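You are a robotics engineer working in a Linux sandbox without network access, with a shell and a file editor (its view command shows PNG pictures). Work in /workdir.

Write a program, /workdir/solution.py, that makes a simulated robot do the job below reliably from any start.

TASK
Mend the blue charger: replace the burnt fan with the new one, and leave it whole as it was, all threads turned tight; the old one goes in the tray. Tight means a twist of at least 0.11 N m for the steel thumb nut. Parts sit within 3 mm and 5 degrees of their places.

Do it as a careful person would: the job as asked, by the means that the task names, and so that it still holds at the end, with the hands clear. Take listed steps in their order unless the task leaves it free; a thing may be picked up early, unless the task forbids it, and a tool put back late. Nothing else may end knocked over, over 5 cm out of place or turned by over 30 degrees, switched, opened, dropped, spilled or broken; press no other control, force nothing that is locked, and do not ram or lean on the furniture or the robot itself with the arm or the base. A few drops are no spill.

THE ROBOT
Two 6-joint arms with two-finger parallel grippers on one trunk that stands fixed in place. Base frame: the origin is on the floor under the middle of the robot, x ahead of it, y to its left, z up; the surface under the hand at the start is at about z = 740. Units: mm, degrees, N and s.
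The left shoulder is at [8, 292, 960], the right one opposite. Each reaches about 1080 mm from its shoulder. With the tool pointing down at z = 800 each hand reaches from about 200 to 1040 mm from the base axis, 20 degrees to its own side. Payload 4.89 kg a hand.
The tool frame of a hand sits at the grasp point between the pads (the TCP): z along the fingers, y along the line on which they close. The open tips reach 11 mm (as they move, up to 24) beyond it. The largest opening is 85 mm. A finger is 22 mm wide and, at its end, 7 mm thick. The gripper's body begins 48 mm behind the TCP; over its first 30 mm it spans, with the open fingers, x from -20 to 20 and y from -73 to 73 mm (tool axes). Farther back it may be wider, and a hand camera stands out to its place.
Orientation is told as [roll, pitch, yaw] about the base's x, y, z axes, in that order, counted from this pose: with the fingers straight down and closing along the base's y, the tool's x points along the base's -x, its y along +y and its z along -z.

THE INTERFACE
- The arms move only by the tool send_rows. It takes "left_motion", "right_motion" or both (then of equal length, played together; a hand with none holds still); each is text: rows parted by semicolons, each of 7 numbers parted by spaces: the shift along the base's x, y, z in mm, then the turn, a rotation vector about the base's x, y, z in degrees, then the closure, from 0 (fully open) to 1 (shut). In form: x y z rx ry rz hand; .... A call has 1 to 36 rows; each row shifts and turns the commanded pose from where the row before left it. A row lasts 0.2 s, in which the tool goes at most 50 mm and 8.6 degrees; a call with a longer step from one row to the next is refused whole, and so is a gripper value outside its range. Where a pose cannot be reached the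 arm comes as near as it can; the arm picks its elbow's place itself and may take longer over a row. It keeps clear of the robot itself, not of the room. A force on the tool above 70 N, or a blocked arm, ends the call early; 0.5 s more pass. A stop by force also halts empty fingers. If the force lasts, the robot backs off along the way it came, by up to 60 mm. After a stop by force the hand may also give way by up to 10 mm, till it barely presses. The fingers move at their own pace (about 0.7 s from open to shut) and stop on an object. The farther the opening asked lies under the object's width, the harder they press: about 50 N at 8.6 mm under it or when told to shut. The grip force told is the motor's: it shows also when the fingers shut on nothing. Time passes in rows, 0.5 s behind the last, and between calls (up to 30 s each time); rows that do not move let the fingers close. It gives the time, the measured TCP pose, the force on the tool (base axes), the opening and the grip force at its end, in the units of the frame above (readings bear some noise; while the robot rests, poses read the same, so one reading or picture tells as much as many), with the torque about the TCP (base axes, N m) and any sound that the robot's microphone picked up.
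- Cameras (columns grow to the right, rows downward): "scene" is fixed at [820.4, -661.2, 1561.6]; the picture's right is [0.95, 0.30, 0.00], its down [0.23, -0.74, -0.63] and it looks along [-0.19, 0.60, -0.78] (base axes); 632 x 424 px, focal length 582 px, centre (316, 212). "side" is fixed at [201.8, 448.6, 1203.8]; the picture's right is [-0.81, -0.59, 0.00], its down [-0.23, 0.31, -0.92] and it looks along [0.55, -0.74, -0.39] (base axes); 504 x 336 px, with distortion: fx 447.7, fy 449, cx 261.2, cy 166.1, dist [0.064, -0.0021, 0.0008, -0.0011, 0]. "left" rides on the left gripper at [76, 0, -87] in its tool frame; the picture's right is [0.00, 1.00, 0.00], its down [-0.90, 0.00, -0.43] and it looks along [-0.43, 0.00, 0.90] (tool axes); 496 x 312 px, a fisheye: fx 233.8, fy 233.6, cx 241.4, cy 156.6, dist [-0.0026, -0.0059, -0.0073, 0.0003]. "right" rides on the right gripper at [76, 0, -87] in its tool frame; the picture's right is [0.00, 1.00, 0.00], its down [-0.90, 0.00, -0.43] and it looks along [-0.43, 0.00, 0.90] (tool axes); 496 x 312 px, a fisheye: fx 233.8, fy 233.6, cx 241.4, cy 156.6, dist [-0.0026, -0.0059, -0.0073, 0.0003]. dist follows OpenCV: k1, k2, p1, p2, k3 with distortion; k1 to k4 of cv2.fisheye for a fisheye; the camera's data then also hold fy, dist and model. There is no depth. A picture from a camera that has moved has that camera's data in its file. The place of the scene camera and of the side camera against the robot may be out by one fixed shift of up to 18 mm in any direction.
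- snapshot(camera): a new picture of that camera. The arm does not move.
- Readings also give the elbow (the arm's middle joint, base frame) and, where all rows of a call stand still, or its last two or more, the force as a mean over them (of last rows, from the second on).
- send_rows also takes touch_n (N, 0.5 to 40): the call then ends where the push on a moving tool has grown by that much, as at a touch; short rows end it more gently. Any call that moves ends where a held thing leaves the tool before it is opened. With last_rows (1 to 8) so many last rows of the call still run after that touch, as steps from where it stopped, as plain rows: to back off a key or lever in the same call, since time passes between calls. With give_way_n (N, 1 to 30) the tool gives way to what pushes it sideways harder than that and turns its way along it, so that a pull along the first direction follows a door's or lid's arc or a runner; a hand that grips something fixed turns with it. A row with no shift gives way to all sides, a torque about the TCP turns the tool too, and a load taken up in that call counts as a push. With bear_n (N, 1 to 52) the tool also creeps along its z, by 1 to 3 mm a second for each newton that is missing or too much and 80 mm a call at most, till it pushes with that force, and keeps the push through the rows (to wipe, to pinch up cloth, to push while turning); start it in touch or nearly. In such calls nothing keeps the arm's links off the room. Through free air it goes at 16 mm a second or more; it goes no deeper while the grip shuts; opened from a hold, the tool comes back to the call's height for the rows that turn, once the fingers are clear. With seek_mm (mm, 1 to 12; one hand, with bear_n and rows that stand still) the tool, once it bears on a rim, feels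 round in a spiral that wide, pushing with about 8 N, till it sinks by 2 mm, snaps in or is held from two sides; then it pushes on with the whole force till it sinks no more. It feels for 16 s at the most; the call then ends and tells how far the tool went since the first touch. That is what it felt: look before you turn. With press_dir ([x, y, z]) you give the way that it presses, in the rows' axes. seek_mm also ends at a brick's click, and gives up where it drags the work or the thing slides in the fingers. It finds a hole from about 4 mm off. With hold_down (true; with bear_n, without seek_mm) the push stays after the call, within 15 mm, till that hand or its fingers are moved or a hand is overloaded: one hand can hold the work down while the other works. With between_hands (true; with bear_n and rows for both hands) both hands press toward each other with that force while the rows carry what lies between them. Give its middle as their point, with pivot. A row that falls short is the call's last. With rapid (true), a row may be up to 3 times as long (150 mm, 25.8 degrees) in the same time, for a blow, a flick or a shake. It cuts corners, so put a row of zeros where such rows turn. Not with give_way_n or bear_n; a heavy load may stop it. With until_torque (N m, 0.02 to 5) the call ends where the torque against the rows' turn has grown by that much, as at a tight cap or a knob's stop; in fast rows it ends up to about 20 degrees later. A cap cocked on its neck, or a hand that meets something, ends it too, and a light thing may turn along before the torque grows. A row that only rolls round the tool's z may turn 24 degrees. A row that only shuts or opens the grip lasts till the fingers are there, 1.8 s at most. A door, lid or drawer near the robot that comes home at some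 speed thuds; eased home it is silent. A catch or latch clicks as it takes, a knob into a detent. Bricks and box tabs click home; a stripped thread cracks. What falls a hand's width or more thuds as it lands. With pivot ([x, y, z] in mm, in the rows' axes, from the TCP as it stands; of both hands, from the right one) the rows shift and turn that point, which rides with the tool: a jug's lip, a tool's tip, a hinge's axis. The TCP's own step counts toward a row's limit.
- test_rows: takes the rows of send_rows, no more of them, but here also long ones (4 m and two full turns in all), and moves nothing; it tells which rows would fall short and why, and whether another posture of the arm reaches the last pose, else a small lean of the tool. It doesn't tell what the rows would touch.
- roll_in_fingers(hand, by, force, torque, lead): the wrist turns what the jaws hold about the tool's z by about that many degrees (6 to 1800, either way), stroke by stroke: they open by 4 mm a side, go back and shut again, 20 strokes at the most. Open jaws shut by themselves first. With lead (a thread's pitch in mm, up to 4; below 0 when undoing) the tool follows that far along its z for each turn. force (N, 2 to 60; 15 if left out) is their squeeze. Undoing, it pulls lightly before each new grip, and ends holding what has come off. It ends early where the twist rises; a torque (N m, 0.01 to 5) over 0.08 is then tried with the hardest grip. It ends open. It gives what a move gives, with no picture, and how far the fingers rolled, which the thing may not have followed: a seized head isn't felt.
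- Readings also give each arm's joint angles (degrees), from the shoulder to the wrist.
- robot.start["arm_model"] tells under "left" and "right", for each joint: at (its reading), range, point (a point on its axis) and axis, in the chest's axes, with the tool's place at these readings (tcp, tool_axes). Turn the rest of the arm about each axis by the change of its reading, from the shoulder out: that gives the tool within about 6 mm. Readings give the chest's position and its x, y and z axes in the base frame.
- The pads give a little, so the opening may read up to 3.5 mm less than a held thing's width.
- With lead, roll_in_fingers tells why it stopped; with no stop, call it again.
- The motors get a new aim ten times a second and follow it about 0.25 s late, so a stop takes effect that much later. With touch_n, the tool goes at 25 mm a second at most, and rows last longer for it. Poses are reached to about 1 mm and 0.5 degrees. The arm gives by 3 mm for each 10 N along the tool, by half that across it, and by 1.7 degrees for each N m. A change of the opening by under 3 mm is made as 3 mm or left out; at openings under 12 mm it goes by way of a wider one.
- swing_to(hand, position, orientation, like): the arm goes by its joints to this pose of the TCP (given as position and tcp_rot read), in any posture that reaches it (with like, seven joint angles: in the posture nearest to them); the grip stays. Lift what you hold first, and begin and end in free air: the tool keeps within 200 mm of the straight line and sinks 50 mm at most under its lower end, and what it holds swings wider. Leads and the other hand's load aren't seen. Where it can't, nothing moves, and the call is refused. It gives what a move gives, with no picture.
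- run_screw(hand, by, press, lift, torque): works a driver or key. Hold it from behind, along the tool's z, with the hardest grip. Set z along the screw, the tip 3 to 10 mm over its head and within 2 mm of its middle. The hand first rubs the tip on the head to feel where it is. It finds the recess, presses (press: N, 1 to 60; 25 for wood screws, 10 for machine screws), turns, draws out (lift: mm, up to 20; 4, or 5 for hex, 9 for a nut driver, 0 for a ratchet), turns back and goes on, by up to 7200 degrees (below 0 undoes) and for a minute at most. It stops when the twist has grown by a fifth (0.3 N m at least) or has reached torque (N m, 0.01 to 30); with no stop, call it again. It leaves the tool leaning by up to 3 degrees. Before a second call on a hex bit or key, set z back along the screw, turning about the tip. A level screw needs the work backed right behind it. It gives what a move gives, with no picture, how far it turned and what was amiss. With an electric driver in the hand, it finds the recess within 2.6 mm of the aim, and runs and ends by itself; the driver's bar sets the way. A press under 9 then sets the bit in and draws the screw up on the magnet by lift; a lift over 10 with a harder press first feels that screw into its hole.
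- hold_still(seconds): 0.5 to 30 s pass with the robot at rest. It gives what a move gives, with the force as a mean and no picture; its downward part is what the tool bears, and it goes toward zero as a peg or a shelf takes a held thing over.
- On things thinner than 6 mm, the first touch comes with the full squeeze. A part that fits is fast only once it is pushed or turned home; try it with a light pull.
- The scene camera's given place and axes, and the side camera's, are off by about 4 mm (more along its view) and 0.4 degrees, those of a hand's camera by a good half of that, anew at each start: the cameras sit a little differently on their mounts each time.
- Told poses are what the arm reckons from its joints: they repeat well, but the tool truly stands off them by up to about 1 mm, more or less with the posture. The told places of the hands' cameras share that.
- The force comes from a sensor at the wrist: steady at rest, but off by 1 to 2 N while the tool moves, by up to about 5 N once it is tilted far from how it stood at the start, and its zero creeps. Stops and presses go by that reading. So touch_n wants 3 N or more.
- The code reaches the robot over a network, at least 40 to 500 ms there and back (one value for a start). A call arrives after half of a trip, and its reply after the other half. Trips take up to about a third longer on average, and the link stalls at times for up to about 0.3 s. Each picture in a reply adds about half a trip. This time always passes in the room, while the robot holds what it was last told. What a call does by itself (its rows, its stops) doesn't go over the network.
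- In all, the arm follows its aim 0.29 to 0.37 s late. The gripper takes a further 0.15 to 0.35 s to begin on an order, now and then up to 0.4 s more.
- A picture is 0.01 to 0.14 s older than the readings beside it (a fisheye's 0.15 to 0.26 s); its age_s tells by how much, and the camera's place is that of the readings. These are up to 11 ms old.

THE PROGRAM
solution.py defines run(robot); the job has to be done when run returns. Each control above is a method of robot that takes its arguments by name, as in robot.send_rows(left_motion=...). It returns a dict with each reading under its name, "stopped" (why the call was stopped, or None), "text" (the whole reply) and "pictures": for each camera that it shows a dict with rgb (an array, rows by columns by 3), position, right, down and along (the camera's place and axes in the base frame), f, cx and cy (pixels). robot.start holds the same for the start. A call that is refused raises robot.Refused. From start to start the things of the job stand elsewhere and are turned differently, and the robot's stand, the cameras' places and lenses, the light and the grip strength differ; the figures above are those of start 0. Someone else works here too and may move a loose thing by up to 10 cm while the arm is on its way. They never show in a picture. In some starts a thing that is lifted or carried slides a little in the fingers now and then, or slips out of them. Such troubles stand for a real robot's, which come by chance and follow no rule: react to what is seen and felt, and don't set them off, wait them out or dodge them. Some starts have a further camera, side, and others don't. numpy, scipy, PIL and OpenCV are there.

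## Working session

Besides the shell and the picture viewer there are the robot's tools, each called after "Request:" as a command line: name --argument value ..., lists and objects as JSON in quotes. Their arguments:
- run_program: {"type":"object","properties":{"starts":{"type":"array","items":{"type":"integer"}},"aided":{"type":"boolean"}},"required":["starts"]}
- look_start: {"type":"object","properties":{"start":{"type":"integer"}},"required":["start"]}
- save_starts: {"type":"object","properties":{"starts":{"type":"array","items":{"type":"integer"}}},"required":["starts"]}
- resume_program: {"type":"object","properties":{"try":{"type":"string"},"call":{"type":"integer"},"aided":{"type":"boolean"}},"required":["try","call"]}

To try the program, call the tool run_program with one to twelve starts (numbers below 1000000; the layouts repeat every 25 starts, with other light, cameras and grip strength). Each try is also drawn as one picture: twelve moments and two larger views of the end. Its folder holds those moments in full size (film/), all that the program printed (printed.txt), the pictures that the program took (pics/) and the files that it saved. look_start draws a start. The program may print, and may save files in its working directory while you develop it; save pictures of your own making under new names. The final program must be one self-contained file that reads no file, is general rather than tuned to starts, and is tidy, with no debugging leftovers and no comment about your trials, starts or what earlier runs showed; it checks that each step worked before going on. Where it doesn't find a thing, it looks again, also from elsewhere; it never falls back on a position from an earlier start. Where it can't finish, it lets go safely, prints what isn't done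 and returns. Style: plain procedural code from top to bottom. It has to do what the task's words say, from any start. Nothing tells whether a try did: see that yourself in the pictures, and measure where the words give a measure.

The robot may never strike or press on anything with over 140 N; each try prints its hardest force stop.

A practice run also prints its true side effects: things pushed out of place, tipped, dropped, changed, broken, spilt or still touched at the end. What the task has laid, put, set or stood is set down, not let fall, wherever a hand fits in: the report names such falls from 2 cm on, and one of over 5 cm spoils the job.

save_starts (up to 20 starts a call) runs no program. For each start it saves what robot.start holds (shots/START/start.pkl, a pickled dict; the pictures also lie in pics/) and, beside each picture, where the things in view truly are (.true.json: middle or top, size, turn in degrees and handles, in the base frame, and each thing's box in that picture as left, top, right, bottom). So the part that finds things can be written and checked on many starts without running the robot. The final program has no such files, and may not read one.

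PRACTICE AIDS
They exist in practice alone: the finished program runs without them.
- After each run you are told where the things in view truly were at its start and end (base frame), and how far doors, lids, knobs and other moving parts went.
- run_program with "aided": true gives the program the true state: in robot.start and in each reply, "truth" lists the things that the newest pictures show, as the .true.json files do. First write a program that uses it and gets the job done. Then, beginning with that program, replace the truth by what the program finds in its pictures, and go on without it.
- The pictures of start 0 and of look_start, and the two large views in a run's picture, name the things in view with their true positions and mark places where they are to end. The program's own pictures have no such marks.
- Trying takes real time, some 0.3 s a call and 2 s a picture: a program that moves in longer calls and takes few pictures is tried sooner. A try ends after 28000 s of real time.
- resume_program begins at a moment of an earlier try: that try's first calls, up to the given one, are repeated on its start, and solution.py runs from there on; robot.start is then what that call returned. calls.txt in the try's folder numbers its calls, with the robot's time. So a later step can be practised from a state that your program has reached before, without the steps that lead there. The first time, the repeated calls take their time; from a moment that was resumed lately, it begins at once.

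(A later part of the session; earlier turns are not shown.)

Request:
run_program --starts '[100,206,214,203]'

```text
start 100: the program ran to its end; ended at 934 s after 505 calls; force stops 0; side effects: none; picture: runs/033_start100/film.png
truly, at the start (base frame, mm): blue charger middle [622.0, -146.0, 795.0], turned -86.0 degrees; new fan middle [823.0, -61.0, 754.0], turned -100.0 degrees; white dust filter middle [622.0, -146.0, 828.0], turned -86.0 degrees; grey finger guard middle [622.0, -146.0, 837.0], turned -86.0 degrees; steel thumb nut middle [595.0, -123.0, 848.0], turned -86.0 degrees; steel thumb nut middle [648.0, -169.0, 848.0], turned -86.0 degrees; burnt fan middle [622.0, -150.0, 810.0], turned -86.0 degrees; tray top [710.0, 40.0, 746.0], turned -90.0 degrees; silver finned converter middle [694.0, 160.0, 752.0], turned 3.0 degrees; brown return box right front ear middle [607.0, 250.0, 741.0], turned to -0.0 degrees (shut 90.0, open 0.0); tray middle [710.0, 40.0, 754.0], turned -90.0 degrees; brown return box right side middle [676.0, 249.0, 741.0], turned to 0.0 degrees (shut 90.0, open 0.0); brown return box right back ear middle [743.0, 250.0, 741.0], turned to 0.0 degrees (shut 90.0, open 0.0); brown return box inner wall middle [563.0, 350.0, 741.0], turned to 0.0 degrees (shut 90.0, open 0.0); brown return box wall top middle [585.0, 350.0, 741.0], turned to -0.0 degrees (shut 90.0, open 0.0); brown return box front wall middle [608.0, 350.0, 741.0], turned to -0.0 degrees (shut 90.0, open 0.0)
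truly, at the end (base frame, mm): blue charger middle [621.0, -146.0, 795.0], turned -86.0 degrees; new fan middle [622.0, -151.0, 810.0], turned -86.0 degrees; white dust filter middle [621.0, -146.0, 828.0], turned -86.0 degrees; grey finger guard middle [621.0, -146.0, 837.0], turned -86.0 degrees; steel thumb nut middle [594.0, -123.0, 848.0], turned 22.0 degrees; steel thumb nut middle [648.0, -169.0, 848.0], turned 79.0 degrees; burnt fan middle [709.0, 40.0, 758.0], turned -90.0 degrees; tray top [710.0, 40.0, 746.0], turned -90.0 degrees; tray middle [710.0, 40.0, 754.0], turned -90.0 degrees; silver finned converter middle [694.0, 160.0, 752.0], turned 3.0 degrees; brown return box right side middle [676.0, 249.0, 741.0], turned to 0.0 degrees (shut 90.0, open 0.0); brown return box right back ear middle [743.0, 250.0, 741.0], turned to 0.0 degrees (shut 90.0, open 0.0); brown return box left front ear middle [607.0, 450.0, 741.0], turned to -0.0 degrees (shut 90.0, open 0.0); fan leaflet middle [1015.0, -146.0, 874.0], turned -93.0 degrees; brown return box right front ear middle [607.0, 250.0, 741.0], turned to -0.0 degrees (shut 90.0, open 0.0); brown return box inner wall middle [563.0, 350.0, 741.0], turned to 0.0 degrees (shut 90.0, open 0.0)
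truly, parts that move: brown return box right front ear turns from 90 (shut) to 0 (open) degrees: -0 at the start, -0 to -0 on the way, -0 at the end; brown return box right side turns from 90 (shut) to 0 (open) degrees: 0 at the start, 0 to 0 on the way, 0 at the end; brown return box right back ear turns from 90 (shut) to 0 (open) degrees: 0 at the start, 0 to 0 on the way, 0 at the end; brown return box inner wall turns from 90 (shut) to 0 (open) degrees: 0 at the start, 0 to 0 on the way, 0 at the end; brown return box wall top turns from 90 (shut) to 0 (open) degrees: -0 at the start, -0 to -0 on the way, -0 at the end; brown return box front wall turns from 90 (shut) to 0 (open) degrees: -0 at the start, -0 to -0 on the way, -0 at the end; brown return box left front ear turns from 90 (shut) to 0 (open) degrees: -0 at the start, -0 to -0 on the way, -0 at the end; brown return box left side turns from 90 (shut) to 0 (open) degrees: 0 at the start, 0 to 0 on the way, 0 at the end
Mishap: the nut 2 has moved.
Done: the new fan is in, both nuts are tight and the burnt fan is in the tray.

start 206: the program ran to its end; ended at 776 s after 390 calls; force stops 0; side effects: none; picture: runs/033_start206/film.png
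truly, at the start (base frame, mm): blue charger middle [723.0, -79.0, 795.0], turned -124.0 degrees; new fan middle [900.0, -73.0, 754.0], turned 110.0 degrees; white dust filter middle [723.0, -79.0, 828.0], turned -124.0 degrees; grey finger guard middle [723.0, -79.0, 837.0], turned -124.0 degrees; steel thumb nut middle [717.0, -44.0, 848.0], turned -124.0 degrees; steel thumb nut middle [730.0, -114.0, 848.0], turned -124.0 degrees; burnt fan middle [721.0, -83.0, 810.0], turned -124.0 degrees; tray top [809.0, 90.0, 746.0], turned -90.0 degrees; brown return box right front ear middle [706.0, 300.0, 741.0], turned to -0.0 degrees (shut 90.0, open 0.0); silver finned converter middle [794.0, 211.0, 752.0], turned 3.0 degrees
truly, at the end (base frame, mm): blue charger middle [723.0, -79.0, 795.0], turned -124.0 degrees; new fan middle [721.0, -83.0, 810.0], turned -124.0 degrees; white dust filter middle [724.0, -79.0, 828.0], turned -124.0 degrees; grey finger guard middle [724.0, -79.0, 837.0], turned -124.0 degrees; steel thumb nut middle [717.0, -45.0, 848.0], turned -3.0 degrees; steel thumb nut middle [730.0, -114.0, 848.0], turned 140.0 degrees; burnt fan middle [810.0, 90.0, 758.0], turned -90.0 degrees; tray top [809.0, 90.0, 746.0], turned -90.0 degrees; tray middle [809.0, 90.0, 754.0], turned -90.0 degrees; silver finned converter middle [794.0, 211.0, 752.0], turned 3.0 degrees; fan leaflet middle [1061.0, -88.0, 874.0], turned -88.0 degrees; brown return box right side middle [776.0, 300.0, 741.0], turned to 0.0 degrees (shut 90.0, open 0.0); brown return box right back ear middle [843.0, 300.0, 741.0], turned to 0.0 degrees (shut 90.0, open 0.0); brown return box right front ear middle [706.0, 300.0, 741.0], turned to -0.0 degrees (shut 90.0,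 open 0.0); brown return box right lid wing middle [909.0, 310.0, 741.0], turned to 0.0 degrees (shut 90.0, open 0.0); brown return box inner wall middle [663.0, 400.0, 741.0], turned to 0.0 degrees (shut 90.0, open 0.0)
truly, parts that move: brown return box right front ear turns from 90 (shut) to 0 (open) degrees: -0 at the start, -0 to -0 on the way, -0 at the end; brown return box inner wall turns from 90 (shut) to 0 (open) degrees: 0 at the start, 0 to 0 on the way, 0 at the end; brown return box wall top turns from 90 (shut) to 0 (open) degrees: -0 at the start, -0 to -0 on the way, -0 at the end; brown return box left front ear turns from 90 (shut) to 0 (open) degrees: -0 at the start, -0 to -0 on the way, -0 at the end; brown return box front wall turns from 90 (shut) to 0 (open) degrees: -0 at the start, -0 to -0 on the way, -0 at the end; brown return box right side turns from 90 (shut) to 0 (open) degrees: 0 at the start, 0 to 0 on the way, 0 at the end; brown return box right back ear turns from 90 (shut) to 0 (open) degrees: 0 at the start, 0 to 0 on the way, 0 at the end; brown return box right lid wing turns from 90 (shut) to 0 (open) degrees: 0 at the start, 0 to 0 on the way, 0 at the end
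Done: the new fan is in, both nuts are tight and the burnt fan is in the tray.

start 214: the program ran to its end; ended at 755 s after 392 calls; force stops 0; side effects: none; picture: runs/033_start214/film.png
truly, at the start (base frame, mm): blue charger middle [680.0, -178.0, 795.0], turned -108.0 degrees; new fan middle [664.0, -337.0, 754.0], turned -68.0 degrees; white dust filter middle [680.0, -178.0, 828.0], turned -108.0 degrees; grey finger guard middle [680.0, -178.0, 837.0], turned -108.0 degrees; steel thumb nut middle [663.0, -147.0, 848.0], turned -108.0 degrees; steel thumb nut middle [696.0, -209.0, 848.0], turned -108.0 degrees; burnt fan middle [678.0, -182.0, 810.0], turned -108.0 degrees; tray top [709.0, 40.0, 746.0], turned -90.0 degrees; tray middle [709.0, 40.0, 754.0], turned -90.0 degrees; silver finned converter middle [694.0, 161.0, 752.0], turned 3.0 degrees; brown return box right front ear middle [607.0, 250.0, 741.0], turned to -0.0 degrees (shut 90.0, open 0.0); brown return box right side middle [676.0, 250.0, 741.0], turned to 0.0 degrees (shut 90.0, open 0.0); brown return box right back ear middle [743.0, 250.0, 741.0], turned to 0.0 degrees (shut 90.0, open 0.0); brown return box inner wall middle [563.0, 350.0, 741.0], turned to 0.0 degrees (shut 90.0, open 0.0); brown return box wall top middle [585.0, 350.0, 741.0], turned to -0.0 degrees (shut 90.0, open 0.0); brown return box front wall middle [607.0, 350.0, 741.0], turned to -0.0 degrees (shut 90.0, open 0.0)
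truly, at the end (base frame, mm): blue charger middle [679.0, -178.0, 795.0], turned -108.0 degrees; new fan middle [678.0, -182.0, 810.0], turned -108.0 degrees; white dust filter middle [679.0, -178.0, 828.0], turned -107.0 degrees; grey finger guard middle [679.0, -178.0, 837.0], turned -107.0 degrees; steel thumb nut middle [663.0, -147.0, 848.0], turned -9.0 degrees; steel thumb nut middle [695.0, -209.0, 848.0], turned 164.0 degrees; burnt fan middle [711.0, 41.0, 758.0], turned -90.0 degrees; tray top [709.0, 40.0, 746.0], turned -90.0 degrees; tray middle [709.0, 40.0, 754.0], turned -90.0 degrees; silver finned converter middle [694.0, 161.0, 752.0], turned 3.0 degrees; fan leaflet middle [949.0, -121.0, 874.0], turned -98.0 degrees; brown return box right side middle [676.0, 250.0, 741.0], turned to 0.0 degrees (shut 90.0, open 0.0); brown return box right back ear middle [743.0, 250.0, 741.0], turned to 0.0 degrees (shut 90.0, open 0.0); brown return box left front ear middle [606.0, 451.0, 741.0], turned to -0.0 degrees (shut 90.0, open 0.0); brown return box right front ear middle [607.0, 250.0, 741.0], turned to -0.0 degrees (shut 90.0, open 0.0); brown return box inner wall middle [563.0, 350.0, 741.0], turned to 0.0 degrees (shut 90.0, open 0.0)
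truly, parts that move: brown return box right front ear turns from 90 (shut) to 0 (open) degrees: -0 at the start, -0 to -0 on the way, -0 at the end; brown return box right side turns from 90 (shut) to 0 (open) degrees: 0 at the start, 0 to 0 on the way, 0 at the end; brown return box right back ear turns from 90 (shut) to 0 (open) degrees: 0 at the start, 0 to 0 on the way, 0 at the end; brown return box inner wall turns from 90 (shut) to 0 (open) degrees: 0 at the start, 0 to 0 on the way, 0 at the end; brown return box wall top turns from 90 (shut) to 0 (open) degrees: -0 at the start, -0 to -0 on the way, -0 at the end; brown return box front wall turns from 90 (shut) to 0 (open) degrees: -0 at the start, -0 to -0 on the way, -0 at the end; brown return box left front ear turns from 90 (shut) to 0 (open) degrees: -0 at the start, -0 to -0 on the way, -0 at the end; brown return box left side turns from 90 (shut) to 0 (open) degrees: 0 at the start, 0 to 0 on the way, 0 at the end
Done: the new fan is in, both nuts are tight and the burnt fan is in the tray.

start 203: the program ran to its end; ended at 1025 s after 468 calls; force stops 0; side effects: none; picture: runs/033_start203/film.png
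truly, at the start (base frame, mm): blue charger middle [738.0, -36.0, 795.0], turned -63.0 degrees; new fan middle [802.0, -218.0, 754.0], turned -68.0 degrees; white dust filter middle [738.0, -36.0, 828.0], turned -63.0 degrees; grey finger guard middle [738.0, -36.0, 837.0], turned -63.0 degrees; steel thumb nut middle [704.0, -25.0, 848.0], turned -63.0 degrees; steel thumb nut middle [771.0, -47.0, 848.0], turned -63.0 degrees; burnt fan middle [740.0, -40.0, 810.0], turned -63.0 degrees; tray top [810.0, 140.0, 746.0], turned -90.0 degrees; silver finned converter middle [794.0, 260.0, 752.0], turned 3.0 degrees; brown return box right front ear middle [707.0, 350.0, 741.0], turned to -0.0 degrees (shut 90.0, open 0.0); tray middle [810.0, 140.0, 754.0], turned -90.0 degrees; brown return box right side middle [776.0, 349.0, 741.0], turned to 0.0 degrees (shut 90.0, open 0.0); brown return box right back ear middle [843.0, 350.0, 741.0], turned to 0.0 degrees (shut 90.0, open 0.0); brown return box inner wall middle [663.0, 450.0, 741.0], turned to 0.0 degrees (shut 90.0, open 0.0); brown return box wall top middle [685.0, 450.0, 741.0], turned to -0.0 degrees (shut 90.0, open 0.0); brown return box front wall middle [708.0, 450.0, 741.0], turned to -0.0 degrees (shut 90.0, open 0.0)
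truly, at the end (base frame, mm): blue charger middle [736.0, -36.0, 795.0], turned -62.0 degrees; new fan middle [738.0, -40.0, 810.0], turned -62.0 degrees; white dust filter middle [736.0, -36.0, 828.0], turned -62.0 degrees; grey finger guard middle [736.0, -36.0, 837.0], turned -62.0 degrees; steel thumb nut middle [702.0, -26.0, 848.0], turned 86.0 degrees; steel thumb nut middle [769.0, -47.0, 848.0], turned -164.0 degrees; burnt fan middle [809.0, 140.0, 758.0], turned -90.0 degrees; tray top [809.0, 140.0, 746.0], turned -90.0 degrees; tray middle [809.0, 140.0, 754.0], turned -90.0 degrees; silver finned converter middle [794.0, 260.0, 752.0], turned 3.0 degrees; fan leaflet middle [1086.0, -28.0, 874.0], turned -105.0 degrees; brown return box right side middle [776.0, 349.0, 741.0], turned to 0.0 degrees (shut 90.0, open 0.0); brown return box right back ear middle [843.0, 350.0, 741.0], turned to 0.0 degrees (shut 90.0, open 0.0); brown return box right front ear middle [707.0, 350.0, 741.0], turned to -0.0 degrees (shut 90.0, open 0.0); brown return box right lid wing middle [909.0, 360.0, 741.0], turned to 0.0 degrees (shut 90.0, open 0.0); brown return box inner wall middle [663.0, 450.0, 741.0], turned to 0.0 degrees (shut 90.0, open 0.0)
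truly, parts that move: brown return box right front ear turns from 90 (shut) to 0 (open) degrees: -0 at the start, -0 to -0 on the way, -0 at the end; brown return box right side turns from 90 (shut) to 0 (open) degrees: 0 at the start, 0 to 0 on the way, 0 at the end; brown return box right back ear turns from 90 (shut) to 0 (open) degrees: 0 at the start, 0 to 0 on the way, 0 at the end; brown return box inner wall turns from 90 (shut) to 0 (open) degrees: 0 at the start, 0 to 0 on the way, 0 at the end; brown return box wall top turns from 90 (shut) to 0 (open) degrees: -0 at the start, -0 to -0 on the way, -0 at the end; brown return box front wall turns from 90 (shut) to 0 (open) degrees: -0 at the start, -0 to -0 on the way, -0 at the end; brown return box left front ear turns from 90 (shut) to 0 (open) degrees: -0 at the start, -0 to -0 on the way, -0 at the end; brown return box right lid wing turns from 90 (shut) to 0 (open) degrees: 0 at the start, 0 to 0 on the way, 0 at the end
Mishap: the nut 1 did not find its stud.
Done: the new fan is in, both nuts are tight and the burnt fan is in the tray.
```

```bash
cd /workdir/runs; cat 033_start100/log.txt | cut -c1-170 | grep -v ' measure '; echo; grep -v ' measure ' 033_start203/log.txt | tail -75 | cut -c1-170
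```

```text
   7s c5 p2 survey charger (617.5 -150.0 798.0 | 95.0) 0.54
   7s c5 p2 survey tray (707.5 35.0 742.0 | 90.0) 0.57
   7s c5 p2 survey new fan (822.5 -60.0 742.0 | 78.0) 0.72
  33s c21 p10 fit [0.26 0.27 0.41 0.01 0.01 0.07] 0.22
  33s c21 p10 fit [0.25 0.28 0.44 0.01 0.01 0.08] 0.21
  33s c21 p10 mount [ 2.19  0.52 -1.58 -0.29  0.05  0.28] (621.1 -145.9 798.0 | -85.9) True
  33s c21 p10 NEXT nut 1 None set()
  43s c23 p11 stack guard (621.2 -145.9 798.0 | -85.7) 0.98
 141s c63 p12 pull False
 142s c64 p12 NEXT nut 1 nut 1 set()
 142s c64 p12 park nut 1 (750.0 -150.0 742.0 | 161.0) 0.00 32.09
 144s c66 p13 grip nut 1 (-0.0 -0.2 -25.8 | -0.0) 0.00 1.00 0.55
 155s c70 p14 grip nut 1 (-0.0 -0.0 -25.5 | 0.0) 0.00 1.00 0.60
 155s c70 p14 down nut 1 True (750.4 -150.0 741.8 | 161.0) 741.77
 158s c72 p14 NEXT nut 2 None set()
 168s c75 p15 stack guard (621.3 -145.6 798.0 | -85.7) 0.98
 262s c113 p16 pull False
 263s c114 p16 NEXT nut 2 nut 2 set()
 263s c114 p16 park nut 2 (750.0 -220.0 742.0 | 155.5) 0.00 35.70
 264s c116 p17 grip nut 2 (0.0 -0.3 -23.0 | -0.0) 0.00 1.00 0.55
 275s c120 p18 grip nut 2 (0.0 0.2 -23.3 | 0.0) 0.00 1.00 0.45
 275s c120 p18 down nut 2 True (749.7 -220.4 742.2 | 155.7) 742.10
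 279s c122 p18 NEXT cover None set()
 281s c124 p19 stack guard (621.4 -146.1 798.0 | -85.9) 0.96
 302s c138 p20 NEXT cover cover set()
 302s c138 p20 park cover (710.0 -310.0 742.0 | -92.1) 0.00 55.21
 305s c140 p21 grip cover (0.1 0.1 -18.4 | 0.2) 0.00 1.00 1.00
 305s c140 p21 walls [-0.39  0.29 -0.05] [ 0.1   0.2  -0.03] [ 0.21  0.02 -0.  ]
 316s c144 p22 grip cover (-0.2 0.1 -18.1 | 0.2) 0.00 1.00 1.00
 316s c144 p22 walls [-0.7   0.28 -0.04] [-0.36  0.17 -0.02] [-1.02 -0.06  0.02]
 316s c144 p22 down cover True (710.2 -310.6 742.9 | -92.0) 742.82
 320s c146 p22 NEXT old fan None set()
 322s c148 p23 stack old fan (621.2 -145.8 798.0 | -86.1) 1.00
 344s c161 p24 NEXT old fan old fan set()
 348s c165 p26 grip old fan (-0.5 0.3 -26.5 | 0.3) 0.00 1.00 1.00
 358s c169 p27 grip old fan (-0.4 -0.0 -26.0 | 0.3) 0.00 1.00 1.00
 358s c169 p27 down old fan True (709.0 45.0 746.1 | -90.4) 746.06
 365s c175 p29 NEXT new fan None set()
 368s c177 p30 plug [0.02 0.   0.39 0.06]
 386s c190 p31 NEXT new fan new fan set()
 388s c192 p32 stack None (621.4 -146.0 798.0 | -86.0) 1.00
 391s c195 p33 grip new fan (-0.1 0.1 -31.5 | -0.1) 0.00 1.00 1.00
 399s c199 p33 tips False 7.00
 406s c202 p34 home new fan True -0.27 0.00 1.00
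 410s c206 p35 stack new fan (621.5 -146.2 798.0 | -85.7) 1.00
 410s c206 p35 stack None (621.2 -146.0 798.0 | -85.9) 0.45
 410s c206 p35 NEXT cover None set()
 431s c219 p36 NEXT cover cover set()
 433s c221 p37 stack new fan (621.7 -146.0 798.0 | -85.5) 1.00
 436s c224 p38 grip cover (-0.3 0.3 -18.5 | -0.1) 0.00 1.00 0.99
 436s c224 p38 walls [-0.39  0.38 -0.08] [ 0.15  0.27 -0.06] [-1.77  0.31 -0.08]
 446s c231 p38 tips False 7.30
 451s c234 p39 home cover True 0.68 0.00 0.98
 457s c238 p40 stack cover (620.8 -146.1 798.0 | -86.0) 0.95
 457s c238 p40 stack new fan (621.8 -145.6 798.0 | -85.2) 0.20
 457s c238 p40 NEXT nut 1 None set()
 475s c248 p41 NEXT nut 1 nut 1 set()
 477s c250 p42 stack guard (621.2 -146.3 798.0 | -85.9) 0.99
 480s c253 p43 grip nut 1 (0.3 0.1 -24.9 | 0.0) 0.00 0.99 0.55
 484s c255 p43 tips True 3.90
 484s c256 p44 grip nut 1 (0.3 0.3 -24.7 | 0.0) 0.00 1.00 0.70
 484s c257 p45 grip nut 1 (0.3 0.3 -24.8 | 0.0) 0.00 1.00 0.65
 484s c257 p45 nut on True 846.00
 490s c259 p45 stroke 330.10 False
 503s c264 p45 stroke 660.60 False
 504s c265 p45 pull True
 520s c271 p45 stroke 991.20 False
 532s c275 p45 stroke 1321.40 False
 547s c282 p45 stroke 1651.70 False
 560s c286 p45 stroke 1982.30 False
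 573s c291 p45 stroke 2181.50 True
 586s c298 p45 tighten True 28.60
 597s c307 p45 firm True 0.20
 602s c310 p45 NEXT nut 2 None set()
 606s c314 p46 PRINT Mishap: the nut 2 has moved.
 614s c317 p46 NEXT nut 2 None {'nut 2'}
 619s c320 p47 stack guard (620.3 -146.0 798.0 | -85.7) 0.96
 619s c320 p47 nut there nut 2 (25.7 24.3 42.5 | 0.0) 0.26
 643s c339 p55 nut search (820.0 -287.5 742.0 | 0.0) 0.70
 666s c358 p63 nut stances (821.0 -286.5 742.0 | 0.0) 0.33 (821.0 -286.5 742.0 | 0.0) 0.33 (819.0 -285.5 742.0 | -42.0) 0.41
 666s c358 p63 located nut 2 (813.8 -280.8 750.0 | -42.0) 90.00
 666s c358 p63 fetch nut 2 (825.8 -291.7 769.0 | 138.0) 20.00 (8.7 0.0 -23.4 | 0.0) (0, 62.0) 6.54 5.71
 691s c368 p63 NEXT nut 2 nut 2 {'nut 2'}
 691s c368 p63 park nut 2 (620.0 -310.0 742.0 | -92.4) 62.00 64.16
 710s c372 p63 down nut 2 True (620.3 -309.6 743.8 | -92.5) 742.64
 713s c374 p63 NEXT nut 2 None {'nut 2'}
 717s c377 p64 stack guard (620.3 -146.0 798.0 | -85.7) 0.96
 717s c377 p64 nut there nut 2 (25.7 25.7 42.0 | 0.0) 0.24
 741s c396 p72 nut search (620.0 -310.0 742.0 | 0.0) 0.77
 764s c415 p80 nut stances (620.0 -309.0 742.0 | 0.0) 0.78 (620.0 -309.0 742.0 | 0.0) 0.62 (619.0 -309.0 742.0 | -30.0) 0.30
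 764s c415 p80 located nut 2 (620.0 -309.0 742.0 | 0.0) 0.00
 764s c415 p80 NEXT nut 2 None set()
 785s c429 p81 NEXT nut 2 nut 2 set()
 794s c432 p82 stack guard (620.3 -146.5 798.0 | -85.7) 0.98
 797s c435 p83 grip nut 2 (-0.1 -0.1 -24.0 | -0.0) 0.00 1.00 0.65
 806s c442 p83 tips True -0.60
 806s c443 p84 grip nut 2 (-0.1 -0.0 -23.7 | -0.0) 0.00 1.00 0.75
 812s c444 p84 !! None stopped in row 2 (right hand): it sank and bears again, or is held from two sides; the commanded pose is now the measured one [648.1, -168.8, 870.6
 812s c444 p84 seek (648.1 -168.8 870.6 | 176.1)
 812s c445 p85 grip nut 2 (-0.1 0.0 -23.6 | 0.0) 0.00 1.00 0.70
 812s c445 p85 nut on True 846.98
 818s c447 p85 stroke 330.00 False
 834s c455 p85 stroke 660.50 False
 836s c456 p85 pull True
 850s c463 p85 stroke 990.20 False
 862s c467 p85 stroke 1319.90 False
 875s c472 p85 stroke 1649.60 False
 888s c476 p85 stroke 1979.50 False
 899s c480 p85 stroke 2177.50 True
 910s c486 p85 tighten True 25.80
 918s c492 p85 firm True 0.70
 922s c495 p85 NEXT None None set()
 925s c497 p86 stack guard (620.3 -146.4 798.0 | -86.1) 0.96
 925s c497 p86 nut there nut 1 (-25.0 -24.3 42.5 | 0.0) 1.00
 927s c499 p87 stack guard (620.4 -146.3 798.0 | -86.0) 0.97
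 927s c499 p87 nut there nut 2 (25.0 25.7 43.0 | 0.0) 1.00
 931s c503 p89 PRINT Done: the new fan is in, both nuts are tight and the burnt fan is in the tray.

 481s c212 p35 NEXT cover None set()
 506s c225 p36 NEXT cover cover set()
 508s c227 p37 stack new fan (736.9 -35.9 798.0 | -62.4) 1.00
 512s c230 p38 grip cover (-0.4 0.1 -18.6 | 0.2) 0.00 1.00 0.96
 512s c230 p38 walls [-0.72  0.34 -0.07] [-0.13  0.24 -0.05] [-1.85  0.3  -0.09]
 519s c233 p38 tips True 1.30
 525s c235 p38 !! None stopped in row 2 (right hand): it sank and bears again, or is held from two sides; the commanded pose is now the measured one [737.3, -35.8, 841.9]
 525s c235 p38 seek (737.3 -35.8 841.9 | 27.3)
 526s c237 p39 home cover True 0.32 0.00 0.97
 533s c241 p40 stack cover (737.2 -36.5 798.0 | -62.3) 0.94
 533s c241 p40 stack new fan (737.0 -36.8 798.0 | -62.5) -0.06
 533s c241 p40 NEXT nut 1 None set()
 549s c249 p41 NEXT nut 1 nut 1 set()
 555s c251 p42 stack guard (737.5 -35.9 798.0 | -62.3) 0.97
 559s c254 p43 grip nut 1 (-0.3 0.3 -23.8 | -0.0) 0.00 1.00 1.00
 571s c261 p43 tips True 1.30
 571s c262 p44 grip nut 1 (-0.3 -0.1 -23.9 | -0.0) 0.00 1.00 1.00
 578s c263 p44 !! None stopped in row 2 (right hand): it sank and bears again, or is held from two sides; the commanded pose is now the measured one [703.8, -25.8, 871.7]
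 578s c263 p44 seek (703.8 -25.8 871.7 | -173.6)
 578s c264 p45 grip nut 1 (-0.3 0.1 -23.3 | 0.0) 0.00 1.00 1.00
 578s c264 p45 nut on True 848.41
 578s c264 p45 PRINT Mishap: the nut 1 did not find its stud.
 582s c266 p45 NEXT nut 1 nut 1 {'nut 1'}
 582s c266 p45 park nut 1 (850.0 -140.0 742.0 | 140.4) -0.00 35.95
 598s c270 p45 down nut 1 True (850.4 -140.2 744.0 | 140.3) 743.97
 601s c272 p45 NEXT nut 1 None {'nut 1'}
 609s c275 p46 stack guard (736.0 -35.9 798.0 | -61.7) 0.91
 609s c275 p46 nut there nut 1 (-24.3 -25.7 49.5 | 0.0) 0.08
 640s c294 p54 nut search (847.5 -140.0 742.0 | 0.0) 0.74
 669s c313 p62 nut stances (848.5 -139.0 742.0 | 0.0) 0.74 (848.5 -139.0 742.0 | 0.0) 0.61 (848.5 -140.0 742.0 | 84.0) 0.31
 669s c313 p62 located nut 1 (848.5 -139.0 742.0 | 0.0) 0.00
 669s c313 p62 NEXT nut 1 None set()
 700s c327 p63 NEXT nut 1 nut 1 set()
 703s c329 p64 stack guard (736.1 -35.8 798.0 | -61.8) 0.97
 706s c332 p65 grip nut 1 (0.1 0.1 -24.5 | -0.0) 0.00 0.99 0.90
 712s c335 p65 tips True 1.60
 712s c336 p66 grip nut 1 (0.1 0.3 -24.9 | 0.0) 0.00 1.00 0.95
 712s c337 p67 grip nut 1 (0.1 0.2 -25.0 | 0.0) 0.00 1.00 0.95
 712s c337 p67 nut on True 847.00
 720s c339 p67 stroke 330.40 False
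 732s c343 p67 stroke 660.70 False
 734s c344 p67 pull True
 751s c351 p67 stroke 991.10 False
 764s c355 p67 stroke 1321.00 False
 780s c362 p67 stroke 1651.40 False
 795s c366 p67 stroke 1981.30 False
 808s c370 p67 stroke 2177.70 True
 823s c377 p67 tighten True 34.90
 836s c385 p67 firm True 1.30
 842s c388 p67 NEXT nut 2 None set()
 863s c401 p68 NEXT nut 2 nut 2 set()
 870s c403 p69 stack guard (735.3 -35.8 798.0 | -61.9) 0.97
 874s c406 p70 grip nut 2 (0.1 -0.2 -23.0 | -0.0) 0.00 1.00 1.00
 880s c409 p70 tips True 2.00
 880s c410 p71 grip nut 2 (0.1 -0.1 -21.2 | 0.0) 0.00 1.00 1.00
 887s c411 p71 !! None stopped in row 2 (right hand): it sank and bears again, or is held from two sides; the commanded pose is now the measured one [770.7, -46.5, 870.5]
 887s c411 p71 seek (770.7 -46.5 870.5 | -176.0)
 887s c412 p72 grip nut 2 (0.1 0.2 -23.4 | -0.0) 0.00 1.00 1.00
 887s c412 p72 nut on True 847.11
 894s c414 p72 stroke 330.80 False
 909s c420 p72 stroke 660.60 False
 911s c421 p72 pull True
 929s c428 p72 stroke 990.30 False
 941s c432 p72 stroke 1320.40 False
 954s c436 p72 stroke 1650.20 False
 968s c440 p72 stroke 1980.00 False
 981s c444 p72 stroke 2189.50 True
 997s c451 p72 tighten True 41.10
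1004s c455 p72 firm True 7.60
1010s c458 p72 NEXT None None set()
1013s c460 p73 stack guard (735.1 -35.8 798.0 | -61.7) 0.90
1013s c460 p73 nut there nut 1 (-25.0 -25.0 43.0 | 0.0) 1.00
1015s c462 p74 stack guard (735.1 -35.8 798.0 | -61.7) 0.90
1015s c462 p74 nut there nut 2 (25.7 25.0 43.0 | 0.0) 1.00
1020s c466 p76 PRINT Done: the new fan is in, both nuts are tight and the burnt fan is in the tray.
```

```bash
cd /workdir/runs; for s in 206 214 203; do echo == $s; grep -E 'grip|walls|tips|home|down|seek |!!' 033_start$s/log.txt | cut -c1-110; done
```

```text
== 206
 135s c59 p13 grip nut 1 (-0.0 0.2 -25.0 | 0.0) 0.00 1.00 0.90
 146s c63 p14 grip nut 1 (-0.0 0.2 -25.3 | 0.0) 0.00 1.00 0.65
 146s c63 p14 down nut 1 True (799.9 -170.5 741.4 | 158.7) 741.37
 252s c105 p17 grip nut 2 (-0.0 0.1 -26.0 | -0.0) 0.00 1.00 1.00
 262s c109 p18 grip nut 2 (-0.0 0.2 -29.5 | 0.0) 0.00 1.00 0.95
 262s c109 p18 down nut 2 True (669.9 50.6 742.2 | 157.8) 742.13
 293s c129 p21 grip cover (0.2 0.1 -18.2 | 0.1) 0.00 1.00 1.00
 293s c129 p21 walls [-0.47  0.3  -0.05] [ 0.06  0.2  -0.03] [ 0.06  0.01 -0.  ]
 305s c133 p22 grip cover (0.0 0.1 -18.2 | 0.0) 0.00 1.00 1.00
 305s c133 p22 walls [-0.8   0.25 -0.04] [-0.42  0.14 -0.03] [-1.11 -0.05  0.02]
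 305s c133 p22 down cover True (759.8 -250.7 742.8 | -107.1) 742.76
 339s c152 p26 grip old fan (-0.4 -0.0 -26.7 | -0.7) 0.00 1.00 1.00
 350s c156 p27 grip old fan (-0.5 0.5 -26.8 | -0.6) 0.00 1.00 1.00
 350s c156 p27 down old fan True (809.5 94.8 746.0 | -90.1) 745.86
 390s c180 p34 grip new fan (-1.0 -0.0 -26.7 | -0.1) 0.00 1.00 1.00
 397s c184 p34 tips True 1.70
 406s c188 p35 home new fan True -0.19 0.00 1.00
 436s c210 p39 grip cover (-1.1 -0.3 -19.1 | 0.3) 0.00 0.99 1.00
 436s c210 p39 walls [-0.37  0.33 -0.07] [ 0.16  0.23 -0.04] [-1.73  0.22 -0.07]
 444s c214 p39 tips False 7.20
 448s c217 p40 home cover True 0.68 1.00 0.97
 482s c239 p44 grip nut 1 (-0.6 0.1 -23.8 | -0.0) 0.00 1.00 0.85
 486s c241 p44 tips True 2.40
 486s c242 p45 grip nut 1 (-0.6 0.1 -24.5 | -0.0) 0.00 1.00 0.95
 486s c243 p46 grip nut 1 (-0.6 0.1 -24.6 | -0.0) 0.00 1.00 0.90
 630s c314 p49 grip nut 2 (-0.2 0.2 -23.0 | -0.0) 0.00 1.00 1.00
 636s c317 p49 tips True 2.60
 636s c318 p50 grip nut 2 (-0.2 0.3 -22.7 | -0.0) 0.00 1.00 1.00
 636s c319 p51 grip nut 2 (-0.2 0.3 -22.7 | -0.0) 0.00 1.00 1.00
== 214
 142s c62 p13 grip nut 1 (0.0 0.4 -24.9 | 0.0) 0.00 1.00 0.90
 152s c66 p14 grip nut 1 (0.0 0.4 -24.3 | -0.0) 0.00 1.00 0.80
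 152s c66 p14 down nut 1 True (570.0 -149.6 742.5 | -15.3) 742.46
 264s c118 p17 grip nut 2 (-0.0 -0.0 -25.7 | -0.0) 0.00 0.98 0.75
 275s c122 p18 grip nut 2 (-0.0 -0.2 -25.2 | -0.0) 0.00 1.00 0.85
 275s c122 p18 down nut 2 True (589.9 -70.2 742.1 | 171.4) 742.04
 300s c137 p21 grip cover (-0.2 -0.1 -18.8 | 0.1) 0.00 1.00 1.00
 300s c137 p21 walls [-0.45  0.32 -0.06] [ 0.08  0.22 -0.04] [0.15 0.02 0.  ]
 311s c141 p22 grip cover (0.2 -0.2 -18.7 | 0.1) 0.00 1.00 1.00
 311s c141 p22 walls [-0.58  0.28 -0.06] [-0.17  0.19 -0.04] [-0.59  0.03 -0.01]
 311s c141 p22 down cover True (569.7 10.1 742.6 | -81.8) 742.58
 345s c163 p26 grip old fan (-0.6 0.1 -26.7 | -0.0) 0.00 1.00 1.00
 356s c167 p27 grip old fan (-0.5 -0.2 -26.3 | -0.0) 0.00 1.00 1.00
 356s c167 p27 down old fan True (710.8 45.7 746.4 | -90.1) 746.37
 390s c191 p33 grip new fan (-0.3 0.3 -26.9 | 0.1) 0.00 1.00 0.97
 396s c194 p33 tips False 6.70
 403s c197 p34 home new fan True -0.26 0.00 1.00
 432s c219 p38 grip cover (-1.0 0.4 -18.3 | -0.1) 0.00 0.99 1.00
 432s c219 p38 walls [-0.3   0.33 -0.07] [ 0.24  0.25 -0.05] [-1.76  0.25 -0.08]
 440s c224 p38 tips True 0.80
 446s c228 p39 home cover True 1.12 0.50 0.96
 476s c247 p43 grip nut 1 (-0.1 -0.0 -25.5 | -0.0) 0.00 1.00 0.75
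 486s c254 p43 tips True 3.90
 486s c255 p44 grip nut 1 (-0.1 -0.1 -24.6 | 0.0) 0.00 1.00 0.85
 486s c256 p45 grip nut 1 (-0.1 -0.1 -24.6 | 0.0) 0.00 1.00 0.85
 617s c319 p48 grip nut 2 (-0.3 -0.1 -23.2 | -0.0) 0.00 1.00 0.75
 626s c326 p48 tips True 2.80
 626s c327 p49 grip nut 2 (-0.3 -0.0 -23.3 | -0.0) 0.00 1.00 0.85
 626s c328 p50 grip nut 2 (-0.3 -0.1 -23.1 | -0.0) 0.00 1.00 0.95
== 203
 174s c77 p13 grip nut 1 (-0.0 -0.1 -25.7 | 0.0) 0.00 1.00 0.70
 186s c81 p14 grip nut 1 (-0.0 0.1 -26.1 | -0.0) 0.00 1.00 0.80
 186s c81 p14 down nut 1 True (659.7 -140.0 740.5 | 43.7) 740.46
 304s c125 p17 grip nut 2 (-0.0 0.2 -25.5 | 0.0) 0.00 1.00 0.95
 316s c129 p18 grip nut 2 (-0.0 0.2 -25.0 | -0.0) 0.00 1.00 1.00
 316s c129 p18 down nut 2 True (659.8 110.0 741.7 | 141.7) 741.62
 348s c146 p21 grip cover (0.2 0.1 -18.6 | 0.2) 0.00 1.00 1.00
 348s c146 p21 walls [-0.53  0.29 -0.05] [-0.03  0.18 -0.02] [0.08 0.01 0.  ]
 361s c150 p22 grip cover (-0.1 0.4 -18.4 | 0.2) 0.00 1.00 1.00
 361s c150 p22 walls [-0.87  0.28 -0.05] [-0.5   0.16 -0.02] [-1.27 -0.08  0.03]
 361s c150 p22 down cover True (680.0 -220.1 742.9 | -83.9) 742.70
 397s c168 p26 grip old fan (-0.8 0.5 -26.3 | 0.0) 0.00 1.00 1.00
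 409s c172 p27 grip old fan (-0.7 0.4 -26.3 | 0.0) 0.00 1.00 1.00
 409s c172 p27 down old fan True (809.4 144.3 749.7 | -89.8) 745.79
 452s c197 p33 grip new fan (0.4 0.5 -27.0 | -0.0) 0.00 1.00 0.99
 465s c204 p33 tips True 2.00
 475s c208 p34 home new fan True 0.22 0.00 1.00
 512s c230 p38 grip cover (-0.4 0.1 -18.6 | 0.2) 0.00 1.00 0.96
 512s c230 p38 walls [-0.72  0.34 -0.07] [-0.13  0.24 -0.05] [-1.85  0.3  -0.09]
 519s c233 p38 tips True 1.30
 525s c235 p38 !! None stopped in row 2 (right hand): it sank and bears again, or is held from two sides; the 
 525s c235 p38 seek (737.3 -35.8 841.9 | 27.3)
 526s c237 p39 home cover True 0.32 0.00 0.97
 559s c254 p43 grip nut 1 (-0.3 0.3 -23.8 | -0.0) 0.00 1.00 1.00
 571s c261 p43 tips True 1.30
 571s c262 p44 grip nut 1 (-0.3 -0.1 -23.9 | -0.0) 0.00 1.00 1.00
 578s c263 p44 !! None stopped in row 2 (right hand): it sank and bears again, or is held from two sides; the 
 578s c263 p44 seek (703.8 -25.8 871.7 | -173.6)
 578s c264 p45 grip nut 1 (-0.3 0.1 -23.3 | 0.0) 0.00 1.00 1.00
 598s c270 p45 down nut 1 True (850.4 -140.2 744.0 | 140.3) 743.97
 706s c332 p65 grip nut 1 (0.1 0.1 -24.5 | -0.0) 0.00 0.99 0.90
 712s c335 p65 tips True 1.60
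 712s c336 p66 grip nut 1 (0.1 0.3 -24.9 | 0.0) 0.00 1.00 0.95
 712s c337 p67 grip nut 1 (0.1 0.2 -25.0 | 0.0) 0.00 1.00 0.95
 874s c406 p70 grip nut 2 (0.1 -0.2 -23.0 | -0.0) 0.00 1.00 1.00
 880s c409 p70 tips True 2.00
 880s c410 p71 grip nut 2 (0.1 -0.1 -21.2 | 0.0) 0.00 1.00 1.00
 887s c411 p71 !! None stopped in row 2 (right hand): it sank and bears again, or is held from two sides; the 
 887s c411 p71 seek (770.7 -46.5 870.5 | -176.0)
 887s c412 p72 grip nut 2 (0.1 0.2 -23.4 | -0.0) 0.00 1.00 1.00
```

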